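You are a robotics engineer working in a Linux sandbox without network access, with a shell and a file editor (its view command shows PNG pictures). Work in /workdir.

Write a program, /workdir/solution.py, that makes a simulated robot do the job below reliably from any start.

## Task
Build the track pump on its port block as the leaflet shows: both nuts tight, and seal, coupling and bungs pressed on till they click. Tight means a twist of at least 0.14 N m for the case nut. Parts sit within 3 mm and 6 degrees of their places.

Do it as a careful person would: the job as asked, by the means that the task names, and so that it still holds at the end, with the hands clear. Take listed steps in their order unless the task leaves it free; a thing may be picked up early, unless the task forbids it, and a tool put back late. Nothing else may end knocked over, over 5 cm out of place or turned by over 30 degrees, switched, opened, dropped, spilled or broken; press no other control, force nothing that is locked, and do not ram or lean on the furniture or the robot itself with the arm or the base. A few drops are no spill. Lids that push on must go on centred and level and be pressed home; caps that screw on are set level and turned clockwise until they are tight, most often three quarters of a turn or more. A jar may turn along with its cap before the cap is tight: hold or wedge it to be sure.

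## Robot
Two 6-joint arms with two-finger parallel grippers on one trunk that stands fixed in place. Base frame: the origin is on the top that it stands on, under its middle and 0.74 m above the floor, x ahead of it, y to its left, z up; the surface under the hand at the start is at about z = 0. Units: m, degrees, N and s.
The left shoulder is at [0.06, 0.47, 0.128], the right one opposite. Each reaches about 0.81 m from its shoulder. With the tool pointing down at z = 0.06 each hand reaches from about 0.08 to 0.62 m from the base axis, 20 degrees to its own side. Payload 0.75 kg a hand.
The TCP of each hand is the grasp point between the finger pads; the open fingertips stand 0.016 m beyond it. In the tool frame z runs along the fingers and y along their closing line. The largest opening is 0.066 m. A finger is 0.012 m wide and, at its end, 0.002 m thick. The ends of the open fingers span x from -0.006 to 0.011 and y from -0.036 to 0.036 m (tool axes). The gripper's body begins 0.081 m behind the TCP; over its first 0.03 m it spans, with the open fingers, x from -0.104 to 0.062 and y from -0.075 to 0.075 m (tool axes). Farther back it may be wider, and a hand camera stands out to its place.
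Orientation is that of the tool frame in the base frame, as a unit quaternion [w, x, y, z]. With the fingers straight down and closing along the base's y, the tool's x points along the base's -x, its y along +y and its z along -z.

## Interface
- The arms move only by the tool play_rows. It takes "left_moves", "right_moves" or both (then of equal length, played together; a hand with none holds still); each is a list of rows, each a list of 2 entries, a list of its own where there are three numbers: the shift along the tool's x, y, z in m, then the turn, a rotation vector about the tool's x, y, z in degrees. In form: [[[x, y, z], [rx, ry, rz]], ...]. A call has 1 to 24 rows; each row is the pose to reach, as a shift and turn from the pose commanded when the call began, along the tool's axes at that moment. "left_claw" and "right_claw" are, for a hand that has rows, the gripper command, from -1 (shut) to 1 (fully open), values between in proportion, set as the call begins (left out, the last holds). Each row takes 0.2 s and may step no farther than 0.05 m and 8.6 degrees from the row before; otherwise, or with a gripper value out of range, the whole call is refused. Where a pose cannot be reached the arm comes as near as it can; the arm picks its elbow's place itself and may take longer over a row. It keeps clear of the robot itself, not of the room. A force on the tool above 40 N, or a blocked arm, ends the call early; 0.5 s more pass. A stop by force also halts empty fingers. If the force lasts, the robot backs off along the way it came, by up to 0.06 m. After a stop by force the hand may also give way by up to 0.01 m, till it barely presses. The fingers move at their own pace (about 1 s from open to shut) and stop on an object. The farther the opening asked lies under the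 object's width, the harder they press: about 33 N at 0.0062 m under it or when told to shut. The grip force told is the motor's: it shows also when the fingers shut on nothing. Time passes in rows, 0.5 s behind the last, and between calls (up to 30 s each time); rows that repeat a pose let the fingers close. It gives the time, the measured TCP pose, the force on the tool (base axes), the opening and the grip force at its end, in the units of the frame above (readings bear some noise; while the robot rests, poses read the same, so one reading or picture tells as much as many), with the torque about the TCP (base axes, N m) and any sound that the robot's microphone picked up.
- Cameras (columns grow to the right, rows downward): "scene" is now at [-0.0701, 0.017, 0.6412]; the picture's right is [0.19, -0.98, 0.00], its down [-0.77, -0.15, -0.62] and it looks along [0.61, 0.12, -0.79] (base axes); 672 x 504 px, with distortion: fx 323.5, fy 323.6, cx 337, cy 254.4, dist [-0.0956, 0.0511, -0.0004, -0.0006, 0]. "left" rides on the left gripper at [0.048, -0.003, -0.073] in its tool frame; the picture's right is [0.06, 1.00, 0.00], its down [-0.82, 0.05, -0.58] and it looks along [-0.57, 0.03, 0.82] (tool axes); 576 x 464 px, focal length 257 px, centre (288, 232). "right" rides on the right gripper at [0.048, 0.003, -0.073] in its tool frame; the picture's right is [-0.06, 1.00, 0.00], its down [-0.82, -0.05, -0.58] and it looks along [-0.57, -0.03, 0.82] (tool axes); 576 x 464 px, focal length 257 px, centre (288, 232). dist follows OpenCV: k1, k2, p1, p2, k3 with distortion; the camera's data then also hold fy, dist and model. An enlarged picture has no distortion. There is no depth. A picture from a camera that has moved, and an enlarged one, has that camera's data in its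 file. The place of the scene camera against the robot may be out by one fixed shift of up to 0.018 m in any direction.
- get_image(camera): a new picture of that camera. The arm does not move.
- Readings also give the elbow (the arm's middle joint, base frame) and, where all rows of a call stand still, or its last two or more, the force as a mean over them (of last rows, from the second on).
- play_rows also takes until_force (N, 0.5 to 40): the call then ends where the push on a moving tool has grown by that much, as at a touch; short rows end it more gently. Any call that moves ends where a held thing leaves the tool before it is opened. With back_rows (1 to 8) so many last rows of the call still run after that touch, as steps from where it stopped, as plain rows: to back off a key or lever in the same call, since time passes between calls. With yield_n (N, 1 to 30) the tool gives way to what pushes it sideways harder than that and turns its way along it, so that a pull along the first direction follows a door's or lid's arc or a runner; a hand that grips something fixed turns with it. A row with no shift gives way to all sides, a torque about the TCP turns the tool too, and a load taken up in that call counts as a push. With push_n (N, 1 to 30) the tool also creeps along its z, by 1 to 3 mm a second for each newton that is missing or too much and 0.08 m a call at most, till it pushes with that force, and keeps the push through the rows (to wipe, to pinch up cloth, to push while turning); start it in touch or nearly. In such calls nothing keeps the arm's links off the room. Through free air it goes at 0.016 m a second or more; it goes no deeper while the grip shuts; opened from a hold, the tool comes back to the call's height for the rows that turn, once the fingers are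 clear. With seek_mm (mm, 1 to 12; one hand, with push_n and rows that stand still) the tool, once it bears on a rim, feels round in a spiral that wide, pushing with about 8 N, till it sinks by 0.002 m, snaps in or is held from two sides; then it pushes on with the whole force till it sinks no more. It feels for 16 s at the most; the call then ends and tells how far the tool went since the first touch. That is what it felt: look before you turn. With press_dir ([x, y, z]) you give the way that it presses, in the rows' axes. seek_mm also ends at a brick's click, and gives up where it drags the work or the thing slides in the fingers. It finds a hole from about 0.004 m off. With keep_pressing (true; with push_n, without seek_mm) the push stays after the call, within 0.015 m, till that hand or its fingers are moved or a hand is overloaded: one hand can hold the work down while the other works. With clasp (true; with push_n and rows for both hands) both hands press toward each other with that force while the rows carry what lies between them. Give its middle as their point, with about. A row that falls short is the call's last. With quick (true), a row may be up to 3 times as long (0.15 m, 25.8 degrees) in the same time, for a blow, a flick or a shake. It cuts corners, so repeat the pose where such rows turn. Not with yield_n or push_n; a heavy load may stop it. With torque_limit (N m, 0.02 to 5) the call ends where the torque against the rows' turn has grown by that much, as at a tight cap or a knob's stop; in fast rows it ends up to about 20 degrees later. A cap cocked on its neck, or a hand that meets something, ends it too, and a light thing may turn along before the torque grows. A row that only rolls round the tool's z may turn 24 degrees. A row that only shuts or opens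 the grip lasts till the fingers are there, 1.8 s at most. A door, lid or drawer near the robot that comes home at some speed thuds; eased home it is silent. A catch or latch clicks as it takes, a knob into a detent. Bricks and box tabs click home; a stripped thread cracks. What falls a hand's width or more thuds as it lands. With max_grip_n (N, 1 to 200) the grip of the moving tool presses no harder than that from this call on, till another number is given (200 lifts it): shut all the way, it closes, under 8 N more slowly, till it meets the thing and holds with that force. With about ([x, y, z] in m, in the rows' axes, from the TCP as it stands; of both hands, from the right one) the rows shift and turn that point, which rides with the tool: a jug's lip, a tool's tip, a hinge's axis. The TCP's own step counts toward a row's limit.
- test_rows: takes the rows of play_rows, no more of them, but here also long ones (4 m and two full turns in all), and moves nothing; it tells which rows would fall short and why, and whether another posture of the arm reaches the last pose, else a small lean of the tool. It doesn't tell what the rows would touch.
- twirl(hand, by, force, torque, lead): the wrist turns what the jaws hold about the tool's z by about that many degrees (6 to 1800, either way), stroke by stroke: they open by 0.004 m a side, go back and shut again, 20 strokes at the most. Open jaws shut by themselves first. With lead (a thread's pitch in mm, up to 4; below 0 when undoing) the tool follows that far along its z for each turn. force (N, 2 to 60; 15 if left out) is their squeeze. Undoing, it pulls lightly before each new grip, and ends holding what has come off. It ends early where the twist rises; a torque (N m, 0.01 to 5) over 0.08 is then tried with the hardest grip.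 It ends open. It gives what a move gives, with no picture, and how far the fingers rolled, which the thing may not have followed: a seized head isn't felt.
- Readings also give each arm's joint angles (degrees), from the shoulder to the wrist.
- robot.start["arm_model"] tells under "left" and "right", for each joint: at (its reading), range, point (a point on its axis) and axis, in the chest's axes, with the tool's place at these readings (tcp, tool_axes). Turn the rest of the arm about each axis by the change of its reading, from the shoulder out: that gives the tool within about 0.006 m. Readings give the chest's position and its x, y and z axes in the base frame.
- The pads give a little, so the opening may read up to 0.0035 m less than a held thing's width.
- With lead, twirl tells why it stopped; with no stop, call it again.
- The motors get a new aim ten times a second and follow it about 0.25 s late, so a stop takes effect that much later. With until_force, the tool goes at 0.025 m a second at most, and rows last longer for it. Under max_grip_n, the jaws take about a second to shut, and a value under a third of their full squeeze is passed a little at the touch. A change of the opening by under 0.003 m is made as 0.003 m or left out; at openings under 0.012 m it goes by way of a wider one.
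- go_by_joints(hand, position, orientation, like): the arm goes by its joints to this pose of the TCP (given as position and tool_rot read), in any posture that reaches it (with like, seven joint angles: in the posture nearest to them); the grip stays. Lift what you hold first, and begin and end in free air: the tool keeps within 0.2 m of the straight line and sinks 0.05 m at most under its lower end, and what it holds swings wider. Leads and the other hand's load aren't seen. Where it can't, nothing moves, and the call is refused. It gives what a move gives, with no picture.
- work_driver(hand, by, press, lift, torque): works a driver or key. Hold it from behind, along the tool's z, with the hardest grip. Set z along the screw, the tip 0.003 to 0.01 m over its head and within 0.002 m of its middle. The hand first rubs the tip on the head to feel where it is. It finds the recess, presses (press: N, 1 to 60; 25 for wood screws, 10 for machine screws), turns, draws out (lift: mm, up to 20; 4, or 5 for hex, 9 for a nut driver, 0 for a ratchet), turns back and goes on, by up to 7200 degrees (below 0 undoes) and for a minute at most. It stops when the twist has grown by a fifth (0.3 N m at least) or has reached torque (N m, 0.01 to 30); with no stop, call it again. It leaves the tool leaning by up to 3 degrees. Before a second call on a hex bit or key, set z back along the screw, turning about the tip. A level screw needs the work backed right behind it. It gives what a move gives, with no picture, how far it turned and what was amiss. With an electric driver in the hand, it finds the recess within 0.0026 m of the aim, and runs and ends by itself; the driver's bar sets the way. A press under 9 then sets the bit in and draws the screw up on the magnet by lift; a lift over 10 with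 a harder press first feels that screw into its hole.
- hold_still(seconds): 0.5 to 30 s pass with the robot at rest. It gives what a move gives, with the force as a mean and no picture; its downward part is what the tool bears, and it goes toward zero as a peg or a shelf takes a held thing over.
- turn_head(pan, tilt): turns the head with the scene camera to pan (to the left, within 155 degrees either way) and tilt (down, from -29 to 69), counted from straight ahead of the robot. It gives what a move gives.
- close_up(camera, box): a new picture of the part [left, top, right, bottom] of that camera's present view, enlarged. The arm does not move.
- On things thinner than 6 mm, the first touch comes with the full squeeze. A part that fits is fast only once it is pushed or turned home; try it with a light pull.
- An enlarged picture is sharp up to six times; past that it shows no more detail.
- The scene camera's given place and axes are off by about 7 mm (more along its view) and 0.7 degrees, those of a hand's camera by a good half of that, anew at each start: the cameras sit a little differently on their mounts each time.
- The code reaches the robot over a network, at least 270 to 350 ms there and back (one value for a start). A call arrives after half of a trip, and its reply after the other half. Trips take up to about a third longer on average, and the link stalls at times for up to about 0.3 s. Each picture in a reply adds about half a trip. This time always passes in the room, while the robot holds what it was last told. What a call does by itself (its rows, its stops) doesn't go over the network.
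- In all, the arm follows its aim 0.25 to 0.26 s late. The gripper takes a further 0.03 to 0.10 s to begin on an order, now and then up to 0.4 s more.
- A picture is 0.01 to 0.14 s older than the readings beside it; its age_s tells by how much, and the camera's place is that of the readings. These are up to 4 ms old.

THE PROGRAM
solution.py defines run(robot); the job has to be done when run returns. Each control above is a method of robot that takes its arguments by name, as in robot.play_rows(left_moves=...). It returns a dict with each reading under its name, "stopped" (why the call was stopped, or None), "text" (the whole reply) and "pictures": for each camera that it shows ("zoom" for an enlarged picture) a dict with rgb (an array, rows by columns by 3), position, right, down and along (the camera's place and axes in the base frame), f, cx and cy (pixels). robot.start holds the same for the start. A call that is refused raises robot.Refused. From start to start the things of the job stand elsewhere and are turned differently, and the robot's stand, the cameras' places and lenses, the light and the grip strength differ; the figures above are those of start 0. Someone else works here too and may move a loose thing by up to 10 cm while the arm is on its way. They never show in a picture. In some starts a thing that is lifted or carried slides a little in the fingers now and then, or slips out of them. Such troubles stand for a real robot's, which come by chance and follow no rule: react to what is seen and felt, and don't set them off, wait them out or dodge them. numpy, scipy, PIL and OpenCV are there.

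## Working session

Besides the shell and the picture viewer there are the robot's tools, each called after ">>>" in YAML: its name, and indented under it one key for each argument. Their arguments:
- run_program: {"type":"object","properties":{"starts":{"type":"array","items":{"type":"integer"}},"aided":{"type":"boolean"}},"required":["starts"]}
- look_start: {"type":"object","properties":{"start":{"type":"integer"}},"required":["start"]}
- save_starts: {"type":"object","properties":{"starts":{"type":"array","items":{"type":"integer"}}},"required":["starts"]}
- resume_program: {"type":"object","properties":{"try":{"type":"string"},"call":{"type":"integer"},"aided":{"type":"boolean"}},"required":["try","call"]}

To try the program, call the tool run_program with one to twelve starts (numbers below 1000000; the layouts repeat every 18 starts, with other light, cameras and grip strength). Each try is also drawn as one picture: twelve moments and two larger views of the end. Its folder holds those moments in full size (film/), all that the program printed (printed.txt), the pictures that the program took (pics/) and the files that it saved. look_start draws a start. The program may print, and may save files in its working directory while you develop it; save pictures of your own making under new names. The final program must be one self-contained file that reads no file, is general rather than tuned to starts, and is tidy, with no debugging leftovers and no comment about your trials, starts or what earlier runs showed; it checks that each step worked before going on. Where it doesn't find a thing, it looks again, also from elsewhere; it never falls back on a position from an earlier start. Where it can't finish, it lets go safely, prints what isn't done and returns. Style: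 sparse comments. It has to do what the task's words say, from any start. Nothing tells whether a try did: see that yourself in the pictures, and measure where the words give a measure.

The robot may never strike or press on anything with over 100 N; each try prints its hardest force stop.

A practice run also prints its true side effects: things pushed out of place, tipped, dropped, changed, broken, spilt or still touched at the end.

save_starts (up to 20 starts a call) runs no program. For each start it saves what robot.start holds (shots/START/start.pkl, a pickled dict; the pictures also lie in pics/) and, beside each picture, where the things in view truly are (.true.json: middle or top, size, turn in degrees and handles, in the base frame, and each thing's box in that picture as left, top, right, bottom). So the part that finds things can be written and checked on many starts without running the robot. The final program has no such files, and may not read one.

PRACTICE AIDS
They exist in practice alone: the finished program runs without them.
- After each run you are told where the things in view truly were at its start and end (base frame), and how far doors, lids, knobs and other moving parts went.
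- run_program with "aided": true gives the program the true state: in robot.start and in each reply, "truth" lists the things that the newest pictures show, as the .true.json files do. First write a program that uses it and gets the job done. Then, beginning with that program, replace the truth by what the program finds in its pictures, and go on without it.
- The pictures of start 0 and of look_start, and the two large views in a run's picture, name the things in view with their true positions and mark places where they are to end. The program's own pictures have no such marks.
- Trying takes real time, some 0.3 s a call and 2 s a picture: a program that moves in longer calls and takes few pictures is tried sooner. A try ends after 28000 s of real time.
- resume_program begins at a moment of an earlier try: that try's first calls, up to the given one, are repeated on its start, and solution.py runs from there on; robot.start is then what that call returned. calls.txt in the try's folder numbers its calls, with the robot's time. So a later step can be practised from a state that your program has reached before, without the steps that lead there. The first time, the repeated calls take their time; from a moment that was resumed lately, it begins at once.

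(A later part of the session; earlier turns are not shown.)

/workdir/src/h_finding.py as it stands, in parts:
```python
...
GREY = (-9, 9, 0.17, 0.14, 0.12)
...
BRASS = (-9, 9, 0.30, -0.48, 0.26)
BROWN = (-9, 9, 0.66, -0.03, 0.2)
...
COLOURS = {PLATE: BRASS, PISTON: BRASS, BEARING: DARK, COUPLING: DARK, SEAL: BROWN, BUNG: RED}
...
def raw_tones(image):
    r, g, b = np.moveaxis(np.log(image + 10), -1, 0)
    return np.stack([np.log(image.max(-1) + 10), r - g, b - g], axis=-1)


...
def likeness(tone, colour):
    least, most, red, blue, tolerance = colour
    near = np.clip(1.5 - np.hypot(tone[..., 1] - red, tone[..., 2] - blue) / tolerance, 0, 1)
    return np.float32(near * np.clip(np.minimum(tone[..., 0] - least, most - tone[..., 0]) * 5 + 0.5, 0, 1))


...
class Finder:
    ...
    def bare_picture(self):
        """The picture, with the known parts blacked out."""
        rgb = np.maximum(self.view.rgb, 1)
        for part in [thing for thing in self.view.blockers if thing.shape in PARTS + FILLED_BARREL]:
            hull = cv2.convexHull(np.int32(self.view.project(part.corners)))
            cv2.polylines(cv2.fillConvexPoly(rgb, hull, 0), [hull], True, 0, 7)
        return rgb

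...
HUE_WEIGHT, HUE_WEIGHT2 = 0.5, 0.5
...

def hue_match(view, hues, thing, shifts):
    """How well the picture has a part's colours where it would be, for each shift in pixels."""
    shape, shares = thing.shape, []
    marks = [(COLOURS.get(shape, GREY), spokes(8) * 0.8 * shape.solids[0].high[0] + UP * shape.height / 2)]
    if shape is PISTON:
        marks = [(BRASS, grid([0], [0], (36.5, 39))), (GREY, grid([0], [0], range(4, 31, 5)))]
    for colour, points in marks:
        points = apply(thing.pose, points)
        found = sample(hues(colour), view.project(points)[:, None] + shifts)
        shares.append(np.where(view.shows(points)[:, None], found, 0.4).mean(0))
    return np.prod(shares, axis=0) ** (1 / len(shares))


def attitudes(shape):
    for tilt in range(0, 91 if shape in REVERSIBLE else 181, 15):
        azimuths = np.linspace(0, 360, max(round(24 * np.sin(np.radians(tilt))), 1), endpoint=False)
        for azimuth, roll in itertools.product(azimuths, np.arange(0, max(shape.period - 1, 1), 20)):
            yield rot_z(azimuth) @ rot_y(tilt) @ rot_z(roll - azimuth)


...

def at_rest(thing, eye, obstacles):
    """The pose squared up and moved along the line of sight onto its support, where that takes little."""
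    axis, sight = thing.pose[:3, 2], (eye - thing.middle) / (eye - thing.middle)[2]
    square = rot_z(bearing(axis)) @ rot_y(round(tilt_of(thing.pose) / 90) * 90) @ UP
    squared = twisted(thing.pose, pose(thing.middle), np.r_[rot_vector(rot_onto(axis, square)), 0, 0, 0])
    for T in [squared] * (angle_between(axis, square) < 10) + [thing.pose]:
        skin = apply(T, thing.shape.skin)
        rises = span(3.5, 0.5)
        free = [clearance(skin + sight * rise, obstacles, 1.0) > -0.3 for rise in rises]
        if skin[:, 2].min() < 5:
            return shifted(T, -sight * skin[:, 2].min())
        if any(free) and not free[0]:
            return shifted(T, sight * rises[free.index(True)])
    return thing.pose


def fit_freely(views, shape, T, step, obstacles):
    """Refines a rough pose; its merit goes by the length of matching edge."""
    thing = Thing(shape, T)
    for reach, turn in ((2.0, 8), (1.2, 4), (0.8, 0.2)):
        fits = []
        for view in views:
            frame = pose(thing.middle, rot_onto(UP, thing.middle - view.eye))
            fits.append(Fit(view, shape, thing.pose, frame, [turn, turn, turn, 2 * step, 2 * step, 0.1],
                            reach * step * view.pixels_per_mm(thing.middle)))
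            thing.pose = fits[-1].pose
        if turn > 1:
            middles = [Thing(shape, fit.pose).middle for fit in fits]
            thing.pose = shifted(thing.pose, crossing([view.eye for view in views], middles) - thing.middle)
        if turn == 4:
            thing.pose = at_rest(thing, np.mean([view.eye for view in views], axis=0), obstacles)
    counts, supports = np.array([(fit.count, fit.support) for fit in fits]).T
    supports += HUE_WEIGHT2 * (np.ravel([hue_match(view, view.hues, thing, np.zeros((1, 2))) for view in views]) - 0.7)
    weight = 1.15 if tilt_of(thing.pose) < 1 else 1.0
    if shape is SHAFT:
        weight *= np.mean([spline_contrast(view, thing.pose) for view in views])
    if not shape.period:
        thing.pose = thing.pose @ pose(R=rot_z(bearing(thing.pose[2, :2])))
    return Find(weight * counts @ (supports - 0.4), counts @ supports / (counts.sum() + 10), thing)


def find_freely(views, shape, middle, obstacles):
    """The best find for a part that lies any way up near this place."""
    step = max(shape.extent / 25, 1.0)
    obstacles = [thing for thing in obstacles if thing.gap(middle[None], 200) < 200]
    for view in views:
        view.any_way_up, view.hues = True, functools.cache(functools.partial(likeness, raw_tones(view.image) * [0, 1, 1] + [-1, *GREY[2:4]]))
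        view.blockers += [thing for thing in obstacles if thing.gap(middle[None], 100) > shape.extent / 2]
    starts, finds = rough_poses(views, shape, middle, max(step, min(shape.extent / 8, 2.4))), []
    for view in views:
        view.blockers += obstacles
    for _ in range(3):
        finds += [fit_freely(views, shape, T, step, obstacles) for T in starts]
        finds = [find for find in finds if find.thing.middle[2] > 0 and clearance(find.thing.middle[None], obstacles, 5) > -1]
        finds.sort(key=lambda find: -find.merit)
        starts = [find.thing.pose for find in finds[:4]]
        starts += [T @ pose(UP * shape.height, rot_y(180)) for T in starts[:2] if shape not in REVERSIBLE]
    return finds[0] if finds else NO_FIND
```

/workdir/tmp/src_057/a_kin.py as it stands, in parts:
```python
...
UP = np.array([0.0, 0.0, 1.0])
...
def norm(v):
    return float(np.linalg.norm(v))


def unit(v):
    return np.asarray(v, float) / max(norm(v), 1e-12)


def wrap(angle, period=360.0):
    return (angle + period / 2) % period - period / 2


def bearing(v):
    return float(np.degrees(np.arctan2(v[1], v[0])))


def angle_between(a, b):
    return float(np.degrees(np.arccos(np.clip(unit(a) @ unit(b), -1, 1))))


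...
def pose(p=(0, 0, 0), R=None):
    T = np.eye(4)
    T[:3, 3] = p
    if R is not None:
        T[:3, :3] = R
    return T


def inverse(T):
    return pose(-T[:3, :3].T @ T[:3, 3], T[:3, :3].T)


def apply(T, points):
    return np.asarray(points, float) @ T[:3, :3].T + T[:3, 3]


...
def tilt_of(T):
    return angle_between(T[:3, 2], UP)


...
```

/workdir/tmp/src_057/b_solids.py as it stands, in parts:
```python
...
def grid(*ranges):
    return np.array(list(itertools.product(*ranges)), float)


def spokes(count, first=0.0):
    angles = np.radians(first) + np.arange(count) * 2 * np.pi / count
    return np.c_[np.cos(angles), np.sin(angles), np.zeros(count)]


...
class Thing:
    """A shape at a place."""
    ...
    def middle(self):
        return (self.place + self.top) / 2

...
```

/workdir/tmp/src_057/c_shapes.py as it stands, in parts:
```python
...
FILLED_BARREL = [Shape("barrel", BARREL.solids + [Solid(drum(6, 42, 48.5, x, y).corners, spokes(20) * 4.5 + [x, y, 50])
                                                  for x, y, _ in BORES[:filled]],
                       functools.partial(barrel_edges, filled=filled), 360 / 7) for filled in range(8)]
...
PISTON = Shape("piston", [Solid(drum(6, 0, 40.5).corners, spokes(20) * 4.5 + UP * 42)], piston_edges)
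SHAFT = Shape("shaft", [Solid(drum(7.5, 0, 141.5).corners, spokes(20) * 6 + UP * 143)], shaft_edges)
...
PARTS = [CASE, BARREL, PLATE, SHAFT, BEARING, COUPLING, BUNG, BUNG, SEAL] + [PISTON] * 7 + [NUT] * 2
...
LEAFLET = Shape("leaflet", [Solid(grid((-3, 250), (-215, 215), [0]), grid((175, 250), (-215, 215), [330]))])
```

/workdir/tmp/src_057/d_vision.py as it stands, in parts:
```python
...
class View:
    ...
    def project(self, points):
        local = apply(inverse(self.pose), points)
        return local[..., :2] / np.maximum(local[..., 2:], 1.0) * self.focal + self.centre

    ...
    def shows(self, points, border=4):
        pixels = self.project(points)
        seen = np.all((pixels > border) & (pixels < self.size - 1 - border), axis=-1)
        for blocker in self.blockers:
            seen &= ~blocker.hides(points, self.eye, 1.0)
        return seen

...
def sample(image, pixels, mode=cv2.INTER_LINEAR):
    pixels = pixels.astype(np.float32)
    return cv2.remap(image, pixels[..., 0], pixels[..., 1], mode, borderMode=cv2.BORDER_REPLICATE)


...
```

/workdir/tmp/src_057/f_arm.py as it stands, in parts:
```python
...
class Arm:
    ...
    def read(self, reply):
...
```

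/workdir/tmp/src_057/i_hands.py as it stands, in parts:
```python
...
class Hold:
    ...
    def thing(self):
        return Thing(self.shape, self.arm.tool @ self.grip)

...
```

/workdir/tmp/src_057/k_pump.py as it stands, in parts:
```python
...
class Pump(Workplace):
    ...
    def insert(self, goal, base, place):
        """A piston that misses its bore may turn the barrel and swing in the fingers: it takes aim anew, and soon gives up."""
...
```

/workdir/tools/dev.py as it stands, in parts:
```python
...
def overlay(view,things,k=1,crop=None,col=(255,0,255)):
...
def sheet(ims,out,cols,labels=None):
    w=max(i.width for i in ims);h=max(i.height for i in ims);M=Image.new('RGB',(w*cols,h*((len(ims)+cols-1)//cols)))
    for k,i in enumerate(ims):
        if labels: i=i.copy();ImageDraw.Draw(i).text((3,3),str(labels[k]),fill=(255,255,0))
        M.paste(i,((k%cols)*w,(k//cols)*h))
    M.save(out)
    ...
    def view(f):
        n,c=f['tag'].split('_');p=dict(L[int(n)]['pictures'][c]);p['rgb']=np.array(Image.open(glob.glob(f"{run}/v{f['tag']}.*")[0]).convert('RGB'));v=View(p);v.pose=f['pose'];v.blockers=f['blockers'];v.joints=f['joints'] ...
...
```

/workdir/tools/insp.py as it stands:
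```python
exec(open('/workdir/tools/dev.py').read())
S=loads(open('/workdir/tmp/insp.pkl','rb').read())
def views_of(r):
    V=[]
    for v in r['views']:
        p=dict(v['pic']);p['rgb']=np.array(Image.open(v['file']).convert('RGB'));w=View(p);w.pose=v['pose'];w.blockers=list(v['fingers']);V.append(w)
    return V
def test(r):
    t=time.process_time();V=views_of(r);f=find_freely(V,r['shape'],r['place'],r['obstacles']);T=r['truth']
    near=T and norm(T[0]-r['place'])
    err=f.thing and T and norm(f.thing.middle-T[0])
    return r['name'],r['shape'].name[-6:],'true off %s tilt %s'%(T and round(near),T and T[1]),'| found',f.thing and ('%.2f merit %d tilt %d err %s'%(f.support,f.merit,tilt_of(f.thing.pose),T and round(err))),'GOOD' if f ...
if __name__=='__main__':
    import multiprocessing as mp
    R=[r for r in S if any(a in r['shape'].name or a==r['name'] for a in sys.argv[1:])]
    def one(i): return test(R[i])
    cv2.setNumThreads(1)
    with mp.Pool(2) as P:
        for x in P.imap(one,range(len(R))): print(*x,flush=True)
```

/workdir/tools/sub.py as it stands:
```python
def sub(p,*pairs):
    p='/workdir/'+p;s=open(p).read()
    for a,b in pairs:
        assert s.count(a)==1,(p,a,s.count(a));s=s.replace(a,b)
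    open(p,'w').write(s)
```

```bash
cd /workdir && grep -n "HUE_WEIGHT\|raw_tones" src/h_finding.py | head; (OMP_NUM_THREADS=1 timeout 560 python3 tools/insp.py piston plate > tmp/insp_a.txt 2>&1); awk '{printf "%s %s off %s t%s | %s m%s t%s e%s %s %s\n",$1,$2,$5,$7,$10,$12,$14,$16,$17,$18}' tmp/insp_a.txt | paste - -
```

```text
34:def raw_tones(image):
41:    tone = raw_tones(image)
286:HUE_WEIGHT, HUE_WEIGHT2 = 0.5, 0.5
322:                scores = trace.scores(shifts[None] * cell, 0.6 * cell) + HUE_WEIGHT * (hue_match(view, view.hues, thing, shifts * cell) - 0.7)
369:    supports += HUE_WEIGHT2 * (np.ravel([hue_match(view, view.hues, thing, np.zeros((1, 2))) for view in views]) - 0.7)
383:        view.any_way_up, view.hues = True, functools.cache(functools.partial(likeness, raw_tones(view.image) * [0, 1, 1] + [-1, *GREY[2:4]]))
224:103 plate off 4 t180 | 0.74 m158 t179 e2 GOOD 13s	224:107 plate off 74 t180 | 0.23 m-42 t143 e75 13s 
224:111 plate off 155 t180 | -0.01 m-136 t108 e165 10s 	224:149 plate off 5 t0 | 0.87 m347 t0 e4 GOOD 11s
224:186 plate off 21 t26 | 0.68 m133 t26 e3 GOOD 9s	224:192 plate off 259 t26 | 0.24 m-40 t138 e256 12s 
224:196 plate off 482 t26 | -0.27 m-203 t119 e510 10s 	224:228 plate off 21 t26 | 0.67 m132 t26 e3 GOOD 9s
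224:234 plate off 259 t26 | 0.23 m-41 t139 e256 13s 	224:238 plate off 259 t26 | 0.24 m-37 t138 e256 12s 
224:858 piston off 6 t90 | 0.70 m98 t90 e3 GOOD 9s	224:863 piston off 3 t90 | 0.85 m163 t89 e2 GOOD 10s
225:161 piston off 168 t90 | 0.29 m-12 t165 e176 10s 	225:165 piston off 159 t0 | 0.30 m-19 t167 e158 9s 
225:169 piston off 154 t0 | -0.18 m-100 t158 e131 10s 	225:279 piston off 14 t90 | 0.94 m198 t90 e1 GOOD 9s
225:289 piston off 5 t0 | 0.35 m-18 t0 e6 GOOD 8s	225:372 piston off 13 t90 | 0.93 m196 t89 e0 GOOD 9s
225:455 piston off 13 t90 | 0.92 m192 t89 e0 GOOD 10s	225:536 piston off 13 t90 | 0.90 m184 t89 e1 GOOD 10s
225:680 piston off 25 t90 | 0.46 m20 t172 e25 9s 	225:684 piston off 65 t90 | 0.34 m-9 t162 e22 9s 
225:688 piston off 73 t90 | 0.22 m-30 t119 e69 8s 	225:694 piston off 107 t0 | -0.34 m-218 t149 e93 10s 
225:705 piston off 5 t90 | 0.57 m62 t90 e5 GOOD 8s	225:791 piston off 25 t90 | 0.79 m140 t89 e2 GOOD 9s
225:795 piston off 73 t90 | 0.26 m-17 t104 e67 9s 	225:799 piston off 66 t90 | 0.27 m-10 t161 e71 9s 
225:805 piston off 108 t0 | -0.34 m-219 t150 e95 10s 	225:831 piston off 5 t0 | 0.62 m82 t0 e6 GOOD 9s
225:836 piston off 31 t90 | 0.34 m-16 t89 e7 GOOD 8s	225:875 piston off 25 t90 | 0.42 m12 t90 e4 GOOD 8s
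225:879 piston off 65 t90 | 0.23 m-25 t135 e63 8s 	225:883 piston off 66 t90 | 0.30 m-15 t147 e66 8s 
225:888 piston off 135 t90 | 0.30 m-17 t111 e144 7s 	225:963 piston off 4 t90 | 0.72 m69 t91 e5 GOOD 9s
225:967 piston off 33 t90 | 0.27 m-5 t157 e25 9s 	225:971 piston off 33 t90 | 0.38 m-1 t144 e16 8s 
225:996 piston off 25 t90 | 0.44 m18 t89 e4 GOOD 9s	225:1071 piston off 33 t90 | 0.46 m22 t151 e27 8s 
225:1075 piston off 3 t90 | 0.58 m61 t89 e2 GOOD 9s	225:1142 piston off 3 t90 | 0.39 m0 t90 e8 GOOD 9s
225:1146 piston off 65 t90 | 0.28 m-20 t161 e32 8s 	225:1150 piston off 81 t90 | 0.13 m-12 t76 e60 8s 
225:1154 piston off 158 t90 | -0.34 m-198 t164 e183 9s 	225:1228 piston off 33 t90 | 0.44 m11 t155 e10 9s 
225:1313 piston off 64 t90 | 0.32 m-23 t7 e67 9s 	225:1317 piston off 82 t90 | 0.41 m6 t168 e83 9s 
225:1321 piston off 129 t90 | -0.34 m-217 t150 e105 11s 	225:1396 piston off 33 t90 | 0.42 m5 t90 e32 9s 
225:1441 piston off 3 t90 | 0.83 m154 t90 e5 GOOD 10s	225:1445 piston off 86 t90 | 0.31 m-26 t6 e73 9s 
225:1449 piston off 89 t90 | 0.36 m-6 t6 e71 10s 	225:1453 piston off 65 t90 | 0.00 m0 t45 e59 5s 
225:1527 piston off 2 t90 | 0.62 m77 t90 e2 GOOD 10s	225:1531 piston off 6 t90 | 0.53 m48 t89 e7 GOOD 9s
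225:1596 piston off 66 t90 | 0.37 m-6 t89 e73 9s 	225:1600 piston off 68 t90 | 0.42 m10 t6 e89 10s 
225:1606 piston off 192 t90 | -0.34 m-219 t149 e165 10s 	225:1681 piston off 3 t90 | 0.53 m31 t79 e2 GOOD 10s
225:1804 piston off 59 t90 | 0.48 m18 t155 e59 9s 	225:1808 piston off 73 t90 | 0.00 m0 t26 e34 9s 
225:1812 piston off 1 t90 | 0.63 m80 t90 e2 GOOD 11s	225:1887 piston off 3 t90 | 0.48 m21 t79 e3 GOOD 10s
225:1973 piston off 9 t74 | 0.91 m172 t74 e2 GOOD 10s	225:2048 piston off 3 t90 | 0.31 m-11 t21 e9 9s 
225:2184 piston off 9 t106 | 0.40 m4 t82 e12 9s 	225:2188 piston off 19 t106 | 0.48 m31 t89 e11 10s 
225:2192 piston off 196 t106 | -0.34 m-218 t150 e165 11s 	225:2216 piston off 9 t106 | 0.46 m22 t179 e31 10s 
225:2220 piston off 19 t106 | 0.48 m31 t90 e11 10s 	225:2224 piston off 196 t106 | -0.34 m-219 t149 e165 11s 
225:2259 piston off 9 t105 | 0.44 m18 t89 e11 10s 	225:2263 piston off 19 t105 | 0.47 m29 t89 e12 9s 
225:2267 piston off 10 t105 | 0.34 m-5 t137 e18 9s 	
```

```bash
cd /workdir && python3 - <<'EOF'
import sys;sys.path.insert(0,'tools')
from sub import sub
sub('src/h_finding.py',
('''    shape, shares = thing.shape, []
    marks = [(COLOURS.get(shape, GREY), spokes(8) * 0.8 * shape.solids[0].high[0] + UP * shape.height / 2)]
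    if shape is PISTON:
        marks = [(BRASS, grid([0], [0], (36.5, 39))), (GREY, grid([0], [0], range(4, 31, 5)))]
    for colour, points in marks:
        points = apply(thing.pose, points)
        found = sample(hues(colour), view.project(points)[:, None] + shifts)
        shares.append(np.where(view.shows(points)[:, None], found, 0.4).mean(0))
    return np.prod(shares, axis=0) ** (1 / len(shares))
''','''    shape, match = thing.shape, 1.0
    marks = [(COLOURS.get(shape, GREY), spokes(8) * 0.8 * shape.solids[0].high[0] + UP * shape.height / 2)]
    if shape is PISTON:
        body = grid([0], [0], range(3, 31, 4))
        body = body[np.linalg.norm(np.cross(body - UP * 38, unit(apply(inverse(thing.pose), view.eye) - UP * 38)), axis=1) > 7]
        marks = [(BRASS, spokes(4) * 2.5 + UP * 38)] + [(GREY, body)] * (len(body) > 0)
    for colour, points in marks:
        points = apply(thing.pose, points)
        found = sample(hues(colour), view.project(points)[:, None] + shifts)
        match = match * np.where(view.shows(points)[:, None], found, 0.35).mean(0)
    return match
'''),('HUE_WEIGHT, HUE_WEIGHT2 = 0.5, 0.5','HUE_WEIGHT, HUE_WEIGHT2 = 0.8, 0.7'))
EOF
N="224:858 225:289 225:680 225:705 225:791 225:831 225:836 225:875 225:996 225:1075 225:1142 225:1531 225:1681 225:1887 225:2048 225:2184 225:2188 225:2216 225:2220 225:2259 225:2267 225:1071 225:1804 225:1600 225:1317 225:1396 225:1228 225:684 225:1146 225:971"
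echo $N > tmp/names.txt
(OMP_NUM_THREADS=1 timeout 560 python3 tools/insp.py $N > tmp/insp_a.txt 2>&1); awk '{printf "%s %s off %s t%s | %s m%s t%s e%s %s %s\n",$1,$2,$5,$7,$10,$12,$14,$16,$17,$18}' tmp/insp_a.txt | paste - -
```

```text
224:858 piston off 6 t90 | 0.61 m70 t90 e3 GOOD 9s	225:289 piston off 5 t0 | 0.25 m-40 t155 e27 9s 
225:680 piston off 25 t90 | 0.56 m47 t175 e30 9s 	225:684 piston off 65 t90 | 0.38 m-1 t171 e32 9s 
225:705 piston off 5 t90 | 0.61 m77 t90 e5 GOOD 9s	225:791 piston off 25 t90 | 0.42 m7 t167 e22 10s 
225:831 piston off 5 t0 | 0.47 m29 t0 e6 GOOD 10s	225:836 piston off 31 t90 | 0.50 m39 t89 e6 GOOD 9s
225:875 piston off 25 t90 | 0.48 m26 t173 e28 9s 	225:971 piston off 33 t90 | 0.42 m8 t150 e22 9s 
225:996 piston off 25 t90 | 0.51 m35 t172 e27 8s 	225:1071 piston off 33 t90 | -0.01 m-20 t121 e28 9s 
225:1075 piston off 3 t90 | 0.54 m50 t89 e2 GOOD 10s	225:1142 piston off 3 t90 | 0.60 m73 t90 e6 GOOD 9s
225:1146 piston off 65 t90 | 0.36 m-6 t154 e82 8s 	225:1228 piston off 33 t90 | 0.15 m-14 t92 e33 8s 
225:1317 piston off 82 t90 | 0.18 m-70 t114 e82 9s 	225:1396 piston off 33 t90 | -0.06 m-27 t122 e34 9s 
225:1531 piston off 6 t90 | 0.60 m71 t89 e7 GOOD 8s	225:1600 piston off 68 t90 | 0.28 m-32 t6 e88 8s 
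225:1681 piston off 3 t90 | 0.31 m-10 t72 e4 9s 	225:1804 piston off 59 t90 | -0.05 m-39 t80 e54 8s 
225:1887 piston off 3 t90 | 0.32 m-7 t71 e5 10s 	225:2048 piston off 3 t90 | 0.11 m-31 t123 e5 10s 
225:2184 piston off 9 t106 | 0.18 m-26 t82 e12 9s 	225:2188 piston off 19 t106 | 0.60 m64 t161 e37 10s 
225:2216 piston off 9 t106 | 0.21 m-48 t165 e27 9s 	225:2220 piston off 19 t106 | 0.42 m9 t42 e24 10s 
225:2259 piston off 9 t105 | 0.38 m-5 t39 e19 9s 	225:2267 piston off 10 t105 | 0.44 m17 t90 e11 9s 
```

```bash
cd /workdir && cat > tmp/hue3.py <<'EOF'
exec(open('/workdir/tools/insp.py').read().split("if __name__")[0])
ims=[];lab=[]
for nm in sys.argv[1:]:
    r=[r for r in S if r['name']==nm][0]
    for v in views_of(r):
        t=raw_tones(v.image)*[0,1,1]+[-1,*GREY[2:4]]
        ims.append(overlay(v,[np.array([r['truth'][0]])]).resize((288,232)));lab.append(nm)
        ims.append(Image.fromarray(np.uint8(255*np.stack([likeness(t,BRASS),likeness(t,GREY),likeness(t,BROWN)],-1).clip(0,1))).resize((288,232)));lab.append('')
sheet(ims,'tmp/m1.png',4,lab)
EOF
python3 tmp/hue3.py 225:289 225:831 225:1681 225:2048
```

```text
(no output)
```

View /workdir/tmp/m1.png

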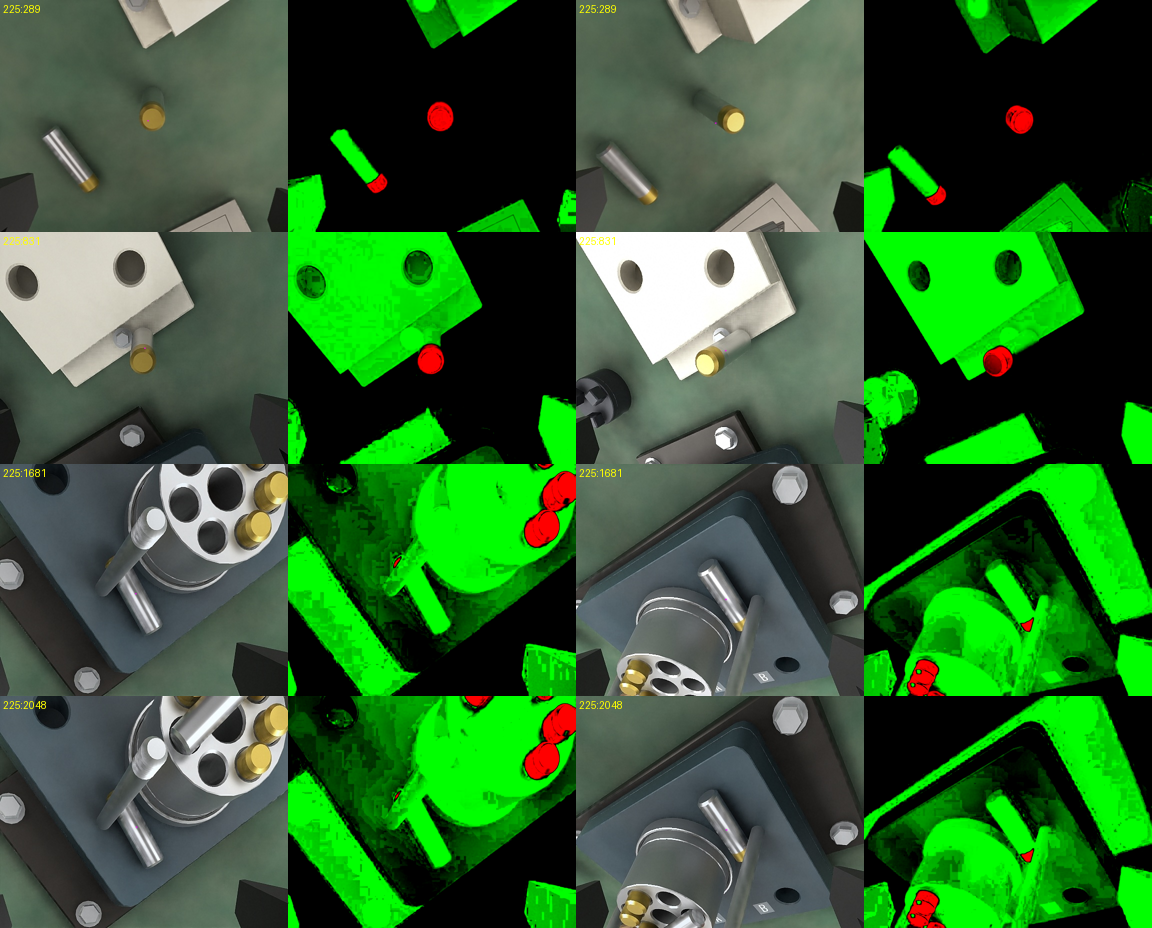

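```bash
cd /workdir && python3 - <<'EOF'
import sys,re;sys.path.insert(0,'tools')
from sub import sub
s=open('src/h_finding.py').read()
a=s.index('def hue_match');b=s.index('def attitudes')
s=s[:a]+'''def hue_bonus(view, thing, shifts):
    """Above zero where the picture has a part's colours, for each shift in pixels; an upright piston mirrors the mat."""
    shape = thing.shape
    marks = [(COLOURS.get(shape, GREY), spokes(8) * 0.8 * shape.solids[0].high[0] + UP * shape.height / 2)]
    if shape is PISTON:
        head, body = (BRASS, spokes(4) * 2.5 + UP * 38), (GREY, grid([0], [0], range(3, 31, 4)))
        marks = [head] * (angle_between(thing.pose[:3, 2], view.eye - thing.top) < 135) + [body] * (abs(thing.pose[2, 2]) < 0.7)
    bonus = np.zeros(len(shifts))
    for colour, points in marks:
        points = apply(thing.pose, points)
        bonus += view.shows(points) @ (sample(view.hues(colour), view.project(points)[:, None] + shifts) - 0.6) / len(points)
    return HUE_WEIGHT * bonus


'''+s[b:]
open('src/h_finding.py','w').write(s)
sub('src/h_finding.py',('HUE_WEIGHT, HUE_WEIGHT2 = 0.8, 0.7','HUE_WEIGHT = 0.4'),
('''                scores = trace.scores(shifts[None] * cell, 0.6 * cell) + HUE_WEIGHT * (hue_match(view, view.hues, thing, shifts * cell) - 0.7)
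                scores = (scores - 0.3) * len(trace.points)
''','''                scores = trace.scores(shifts[None] * cell, 0.6 * cell) + hue_bonus(view, thing, shifts * cell)
                scores = (scores - 0.3) * len(trace.points)
'''),
('''HUE_WEIGHT2 * (np.ravel([hue_match(view, view.hues, thing, np.zeros((1, 2))) for view in views]) - 0.7)''','''[hue_bonus(view, thing, np.zeros((1, 2)))[0] for view in views]'''))
EOF
(OMP_NUM_THREADS=1 timeout 560 python3 tools/insp.py $(cat tmp/names.txt) > tmp/insp_a.txt 2>&1); awk '{printf "%s %s off %s t%s | %s m%s t%s e%s %s %s\n",$1,$2,$5,$7,$10,$12,$14,$16,$17,$18}' tmp/insp_a.txt | paste - -
```

```text
multiprocessing.pool.RemoteTraceback:  off  t |  m t e  	"""  off  t |  m t e  
result = off **kwds)) t |  m t e  	~~~~^^^^^^^^^^^^^^^  off  t |  m t e  
File "/workdir/tools/insp.py", off in t |  m t e  	def one(i): off  t |  m t e  
~~~~^^^^^^  off  t |  m t e  	File "/workdir/tools/insp.py", off in t |  m t e  
t=time.process_time();V=views_of(r);f=find_freely(V,r['shape'],r['place'],r['obstacles']);T=r['truth']  off  t |  m t e  	~~~~~~~~~~~^^^^^^^^^^^^^^^^^^^^^^^^^^^^^^^^^^^^^^^^  off  t |  m t e  
File "/workdir/src/h_finding.py", off in t |  m t e  	starts, finds off shape, tmax(step, | 8, m[] t e  
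~~~~~~~~~~~^^^^^^^^^^^^^^^^^^^^^^^^^^^^^^^^^^^^^^^^^^^^^^^^^^^^^^^^^^^^^  off  t |  m t e  	File "/workdir/src/h_finding.py", off in t |  m t e  
scores = off cell, t* | hue_bonus(view, mshifts tcell) e  	~~~~~~~~~^^^^^^^^^^^^^^^^^^^^^^^^^^^^  off  t |  m t e  
File "/workdir/src/h_finding.py", off in t |  m t e  	marks = off (angle_between(thing.pose[:3, tview.eye | < m+ t* e2]) < 0.7)
~~~~~~~^~~~~~~~~~~~~~~~~~~~~~~~~~~~~~~  off  t |  m t e  	TypeError: can't off by tof |  m t e  
"""  off  t |  m t e  	  off  t |  m t e  
The above off the tcause | following m t e  	  off  t |  m t e  
Traceback (most off last): t |  m t e  	File "/workdir/tools/insp.py", off in t |  m t e  
for x off print(*x,flush=True) t |  m t e  	~~~~~~^^^^^^^^^^^^^^^^^^^  off  t |  m t e  
TypeError: can't off by tof |  m t e  	
```

```bash
cd /workdir && grep -n "def tilt_of\|def angle_between" -A2 src/a_kin.py; python3 - <<'EOF'
import sys;sys.path.insert(0,'tools')
from sub import sub
sub('src/h_finding.py',('(abs(thing.pose[2, 2]) < 0.7)','(45 < tilt_of(thing.pose) < 135)'))
EOF
cat > tools/ia.sh <<'EOF'
#!/bin/bash
OMP_NUM_THREADS=1 timeout 570 python3 /workdir/tools/insp.py "$@" > /workdir/tmp/insp_a.txt 2>&1
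if grep -q Traceback /workdir/tmp/insp_a.txt; then grep -B3 Error /workdir/tmp/insp_a.txt | head -8; else awk '{printf "%s %s off %s t%s | %s m%s t%s e%s %s %s\n",$1,$2,$5,$7,$10,$12,$14,$16,$17,$18}' /workdir/tmp/insp_a.txt | paste - -; fi
EOF
chmod +x tools/ia.sh; tools/ia.sh $(cat tmp/names.txt)
```

```text
39:def angle_between(a, b):
40-    return float(np.degrees(np.arccos(np.clip(unit(a) @ unit(b), -1, 1))))
41-
--
106:def tilt_of(T):
107-    return angle_between(T[:3, 2], UP)
108-
224:858 piston off 6 t90 | 0.83 m141 t90 e3 GOOD 9s	225:289 piston off 5 t0 | 0.84 m190 t0 e6 GOOD 9s
225:680 piston off 25 t90 | 0.95 m197 t89 e2 GOOD 10s	225:684 piston off 65 t90 | 0.56 m32 t151 e72 9s 
225:705 piston off 5 t90 | 0.76 m128 t90 e5 GOOD 9s	225:791 piston off 25 t90 | 0.52 m44 t109 e5 10s 
225:831 piston off 5 t0 | 0.82 m154 t0 e6 GOOD 9s	225:836 piston off 31 t90 | 0.72 m111 t89 e6 GOOD 8s
225:875 piston off 25 t90 | 0.57 m63 t90 e4 GOOD 9s	225:971 piston off 33 t90 | 0.48 m28 t89 e30 9s 
225:996 piston off 25 t90 | 0.57 m63 t110 e11 9s 	225:1071 piston off 33 t90 | 0.46 m23 t90 e31 9s 
225:1075 piston off 3 t90 | 0.72 m109 t89 e2 GOOD 10s	225:1142 piston off 3 t90 | 0.65 m86 t111 e10 9s 
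225:1146 piston off 65 t90 | 0.44 m10 t163 e69 8s 	225:1228 piston off 33 t90 | 0.45 m19 t89 e30 8s 
225:1317 piston off 82 t90 | 0.39 m2 t96 e75 9s 	225:1396 piston off 33 t90 | 0.55 m14 t90 e32 9s 
225:1531 piston off 6 t90 | 0.73 m115 t89 e7 GOOD 9s	225:1600 piston off 68 t90 | 0.56 m61 t75 e67 9s 
225:1681 piston off 3 t90 | 0.71 m72 t79 e2 GOOD 9s	225:1804 piston off 59 t90 | 0.37 m-1 t69 e55 8s 
225:1887 piston off 3 t90 | 0.91 m117 t89 e2 GOOD 9s	225:2048 piston off 3 t90 | 0.73 m64 t106 e6 9s 
225:2184 piston off 9 t106 | 0.51 m42 t71 e22 9s 	225:2188 piston off 19 t106 | 0.53 m50 t90 e10 9s 
225:2216 piston off 9 t106 | 0.59 m75 t61 e20 9s 	225:2220 piston off 19 t106 | 0.53 m48 t76 e14 9s 
225:2259 piston off 9 t105 | 0.49 m37 t92 e21 9s 	225:2267 piston off 10 t105 | 0.57 m65 t90 e11 9s 
```

```bash
cd /workdir && python3 - <<'EOF'
import sys;sys.path.insert(0,'tools')
from sub import sub
sub('src/h_finding.py',('weight = 1.15 if tilt_of(thing.pose) < 1 else 1.0','weight = 1.4 if abs(wrap(tilt_of(thing.pose), 90)) < 2 else 1.0'))
EOF
grep -n "def wrap" -A2 src/a_kin.py; tools/ia.sh 225:791 225:996 225:1142 225:1681 225:2048 225:1973 225:1600 225:2216 224:186 224:107 224:103 224:349 224:549 224:645 224:727 224:769 224:794 224:798 225:2498 225:2534 225:2578 225:2583 224:854 225:2413 225:2494 224:439
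```

```text
31:def wrap(angle, period=360.0):
32-    return (angle + period / 2) % period - period / 2
33-
224:103 plate off 4 t180 | 0.76 m235 t179 e2 GOOD 14s	224:107 plate off 74 t180 | 0.36 m-7 t143 e75 14s 
224:186 plate off 21 t26 | 0.78 m177 t26 e3 GOOD 10s	224:349 case off 5 t90 | 0.95 m943 t89 e5 GOOD 59s
224:439 shaft off 1 t4 | 0.51 m52 t53 e43 8s 	224:549 case off 29 t8 | 0.70 m338 t10 e4 GOOD 59s
224:645 case off 28 t8 | 0.57 m183 t15 e5 GOOD 58s	224:727 case off 7 t8 | 1.08 m810 t7 e3 GOOD 59s
224:769 case off 12 t128 | 0.99 m652 t128 e3 GOOD 63s	224:794 case off 6 t97 | 0.61 m287 t90 e5 GOOD 60s
224:798 case off 220 t97 | 0.32 m-53 t51 e266 61s 	224:854 upling off 5 t180 | 0.76 m279 t179 e3 GOOD 35s
225:791 piston off 25 t90 | 0.49 m49 t90 e4 GOOD 9s	225:996 piston off 25 t90 | 0.57 m63 t110 e11 9s 
225:1142 piston off 3 t90 | 0.65 m86 t111 e10 9s 	225:1600 piston off 68 t90 | 0.56 m61 t75 e67 9s 
225:1681 piston off 3 t90 | 0.71 m72 t79 e2 GOOD 10s	225:1973 piston off 9 t74 | 1.07 m222 t74 e2 GOOD 9s
225:2048 piston off 3 t90 | 0.73 m64 t106 e6 9s 	225:2216 piston off 9 t106 | 0.57 m91 t91 e22 9s 
225:2413 earing off 5 t0 | 0.99 m420 t0 e9 7s 	225:2494 bung off 9 t67 | 0.74 m123 t67 e5 GOOD 9s
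225:2498 case off 89 t90 | 0.36 m-23 t5 e129 54s 	225:2534 case off 4 t90 | 0.81 m672 t89 e4 GOOD 72s
225:2578 case off 97 t95 | 0.55 m106 t167 e135 53s 	225:2583 case off 157 t95 | 0.35 m-43 t114 e193 70s 
```

```bash
cd /workdir && cat > tmp/dbg.py <<'EOF'
exec(open('/workdir/tools/insp.py').read().split("if __name__")[0])
r=[r for r in S if r['name']==sys.argv[1]][0];V=views_of(r)
_ff=fit_freely;L=[]
def fit_freely(views,shape,T,step,obst):
    f=_ff(views,shape,T,step,obst);L.append((round(tilt_of(T)),round(bearing(T[:3,2])),Thing(shape,T).middle.round()-r['truth'][0].round(),'->','%.2f m%d t%d b%d'%(f.support,f.merit,tilt_of(f.thing.pose),bearing(f.thing.pose[:3,2])),(f.thing.middle-r['truth'][0]).round()));return f
f=find_freely(V,r['shape'],r['place'],r['obstacles'])
for l in L[:14]+L[-12:]: print(*l)
for v in V: print(unit(v.eye-r['place']))
sheet([overlay(v,[f.thing]) for v in V],'tmp/m1.png',2)
EOF
python3 tmp/dbg.py 225:1142
```

```text
75 47 [-4.  1. -2.] -> 0.45 m29 t90 b43 [-5. -1. -0.]
105 31 [-4.  3.  2.] -> 0.65 m86 t111 b33 [-7.  2.  6.]
120 34 [-2.  3.  5.] -> 0.44 m16 t123 b40 [-5.  1. 10.]
60 51 [-4.  1. -2.] -> 0.46 m34 t90 b43 [-5. -1. -0.]
90 30 [-7.  3.  5.] -> 0.37 m-5 t104 b25 [-9.  4.  5.]
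60 34 [-2.  3. -5.] -> 0.30 m-32 t59 b37 [-7.  3.  9.]
90 45 [-7.  1.  7.] -> 0.52 m44 t109 b37 [-7.  1.  6.]
75 31 [-4.  3. -2.] -> 0.46 m35 t89 b30 [-7.  2. -0.]
120 17 [  3.   3. -22.] -> 0.22 m-52 t127 b17 [-9.  2. 10.]
30 60 [  3.   6. -14.] -> -0.02 m-151 t32 b53 [-9.  3. 14.]
45 42 [-2.  3. -7.] -> 0.37 m-5 t60 b42 [-8.  2. 10.]
105 47 [ -2.   1. -10.] -> 0.18 m-67 t115 b46 [-7.  0.  8.]
15 60 [  5.   8. -17.] -> -0.04 m-158 t10 b111 [-4.  5. 16.]
135 21 [0. 8. 7.] -> 0.37 m-5 t138 b24 [-3.  7. 13.]
112 33 [-7.  2.  6.] -> 0.43 m14 t125 b26 [-6.  4. 11.]
109 38 [-6.  1.  6.] -> 0.50 m36 t108 b41 [-6. -0.  6.]
90 31 [-7.  2.  0.] -> 0.50 m55 t90 b30 [-7.  3. -0.]
90 43 [-5. -1.  0.] -> 0.45 m27 t90 b43 [-5. -1. -0.]
68 -147 [-7.  2.  6.] -> 0.05 m-126 t59 b-152 [-7.  4.  9.]
71 -142 [-6.  1.  6.] -> 0.06 m-121 t68 b-139 [-6. -0.  7.]
112 33 [-7.  2.  6.] -> 0.43 m14 t125 b26 [-6.  4. 11.]
90 31 [-7.  2.  0.] -> 0.50 m54 t90 b30 [-7.  3. -0.]
109 38 [-6.  1.  6.] -> 0.50 m36 t108 b41 [-6. -0.  6.]
109 41 [-5.  0.  6.] -> 0.49 m33 t112 b41 [-5.  0.  7.]
68 -147 [-7.  2.  6.] -> 0.05 m-126 t59 b-152 [-7.  4.  9.]
90 -149 [-7.  2.  0.] -> 0.26 m-64 t90 b-143 [-6.  1. -0.]
[-0.21  0.12  0.97]
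[-0.43 -0.21  0.88]
```

View /workdir/tmp/m1.png

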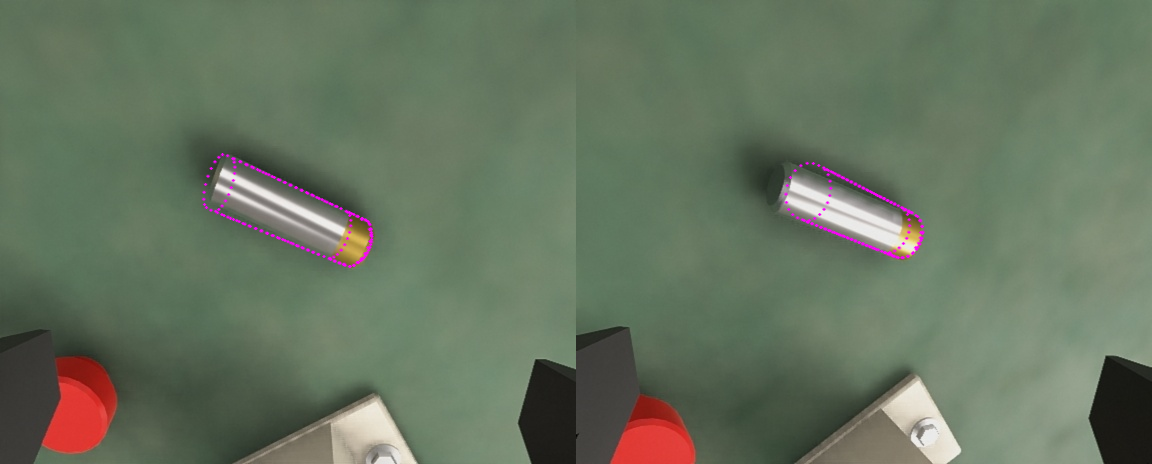

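```bash
cd /workdir && python3 - <<'EOF'
import sys;sys.path.insert(0,'tools')
from sub import sub
sub('src/h_finding.py',
('''def at_rest(thing, eye, obstacles):
    """The pose squared up and moved along the line of sight onto its support, where that takes little."""''',
'''def at_rest(thing, eye, obstacles, snap):
    """The pose squared up by at most this angle, and moved along the line of sight onto its support if that is near."""'''),
('(angle_between(axis, square) < 10)','(angle_between(axis, square) < snap)'),
('def fit_freely(views, shape, T, step, obstacles):','def fit_freely(views, shape, T, step, obstacles, snap):'),
('axis=0), obstacles)\n    counts','axis=0), obstacles, snap)\n    counts'),
('''    for _ in range(3):
        finds += [fit_freely(views, shape, T, step, obstacles) for T in starts]''','''    for snap in (8, 30, 8):
        finds += [fit_freely(views, shape, T, step, obstacles, snap) for T in starts]'''),
('''an upright piston mirrors the mat."""''','''upright steel mirrors the mat."""'''),
('''    if shape is PISTON:
        head, body = (BRASS, spokes(4) * 2.5 + UP * 38), (GREY, grid([0], [0], range(3, 31, 4)))
        marks = [head] * (angle_between(thing.pose[:3, 2], view.eye - thing.top) < 135) + [body] * (45 < tilt_of(thing.pose) < 135)
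''','''    if shape in (PISTON, SHAFT):
        marks = [(GREY, grid([0], [0], np.linspace(3, shape.height - 14, 7)))] * (45 < tilt_of(thing.pose) < 135)
    if shape is PISTON and angle_between(thing.pose[:3, 2], view.eye - thing.top) < 135:
        marks.append((BRASS, spokes(4) * 2.5 + UP * 38))
'''),
('HUE_WEIGHT = 0.4\n',''),('return HUE_WEIGHT * bonus','return 0.4 * bonus'),
('''        view.any_way_up, view.hues = True, functools.cache(functools.partial(likeness, raw_tones(view.image) * [0, 1, 1] + [-1, *GREY[2:4]]))
''','''        view.any_way_up, hues = True, raw_tones(view.image) * [0, 1, 1] + [-1, *GREY[2:4]]
        view.hues = functools.cache(functools.partial(likeness, hues))
'''),
('''        """The picture, with the known parts blacked out."""''','''        """The picture, with the known parts and the leaflet blacked out."""'''),
('thing.shape in PARTS + FILLED_BARREL]','thing.shape in PARTS + FILLED_BARREL + [LEAFLET]]'))
EOF
tools/ia.sh 225:791 225:996 225:1142 225:1681 225:2048 225:1973 225:1600 225:2216 225:680 225:875 225:684 225:1396 225:279 225:1075 224:186 224:439 224:765 225:2494 224:854 224:794 224:727; python3 - <<'EOF'
exec(open('/workdir/tools/dev.py').read())
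import subprocess;print(open('/workdir/tmp/t.py').read()[:1500])
EOF
```

```text
224:186 plate off 21 t26 | 0.78 m177 t26 e3 GOOD 9s	224:439 shaft off 1 t4 | 0.88 m140 t4 e4 GOOD 7s
224:727 case off 7 t8 | 1.06 m777 t7 e3 GOOD 56s	224:765 shaft off 4 t0 | 0.87 m192 t0 e3 GOOD 7s
224:794 case off 6 t97 | 0.61 m287 t90 e5 GOOD 56s	224:854 upling off 5 t180 | 0.76 m279 t179 e3 GOOD 35s
225:279 piston off 14 t90 | 1.08 m352 t90 e0 GOOD 9s	225:680 piston off 25 t90 | 0.95 m276 t89 e2 GOOD 9s
225:684 piston off 65 t90 | 0.56 m32 t151 e72 8s 	225:791 piston off 25 t90 | 0.96 m283 t90 e2 GOOD 9s
225:875 piston off 25 t90 | 0.49 m50 t89 e4 GOOD 9s	225:996 piston off 25 t90 | 0.58 m65 t110 e11 9s 
225:1075 piston off 3 t90 | 0.71 m151 t89 e2 GOOD 9s	225:1142 piston off 3 t90 | 0.65 m86 t111 e10 9s 
225:1396 piston off 33 t90 | 0.55 m20 t91 e32 8s 	225:1600 piston off 68 t90 | 0.40 m4 t85 e64 8s 
225:1681 piston off 3 t90 | 0.71 m72 t79 e2 GOOD 8s	225:1973 piston off 9 t74 | 1.07 m222 t74 e2 GOOD 9s
225:2048 piston off 3 t90 | 0.73 m64 t106 e6 9s 	225:2216 piston off 9 t106 | 0.56 m83 t91 e22 9s 
225:2494 bung off 9 t67 | 0.74 m123 t67 e5 GOOD 9s	
__name__='x';exec(open('/workdir/tools/dropset.py').read())
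ims=[];L=[];rng=np.random.default_rng(int(os.environ.get('SEED',0)))
for d in drops(os.environ.get('RUNS','055*')):
    if len(d['views'])<2 or d['id'] in('220.7','220.6','216.2','216.1','216.10','216.11','219.1','219.3','220.2','220.3') or (sys.argv[1:] and d['id'] not in sys.argv): continue
    V=[view_of(d['run'],k) for k in d['views']];sh=d['shape'];c=d['centre'] if d['id']!='220.6' else d['centre']*[1,1,0]+[0,0,40];job=loads(d['job'])
    t0=time.time();step=max(sh.extent/25,1.0);c0=c+rng.uniform(-1,1,3)*step*5
    R=find_freely(V,sh,c0,[o for o in job.obstacles() if o.shape is not LEAFLET]);s,sup,t=R[0]
    print(d['id'],sh.name[-6:],'true',d['truth']['tilt'],'got',[(round(tilt_of(t.pose)),round(float(s))) for s,_,t in R[:4]],'%.2f'%sup,(t.middle-c).round(1),'%.0fs'%(time.time()-t0),flush=True)
    for v in V[1:]: ims.append(overlay(v,[t]).resize((280,225)));L.append(d['id'])
sheet(ims,'/workdir/tmp/m%s.png'%os.environ.get('SEED',0),5,L)
```

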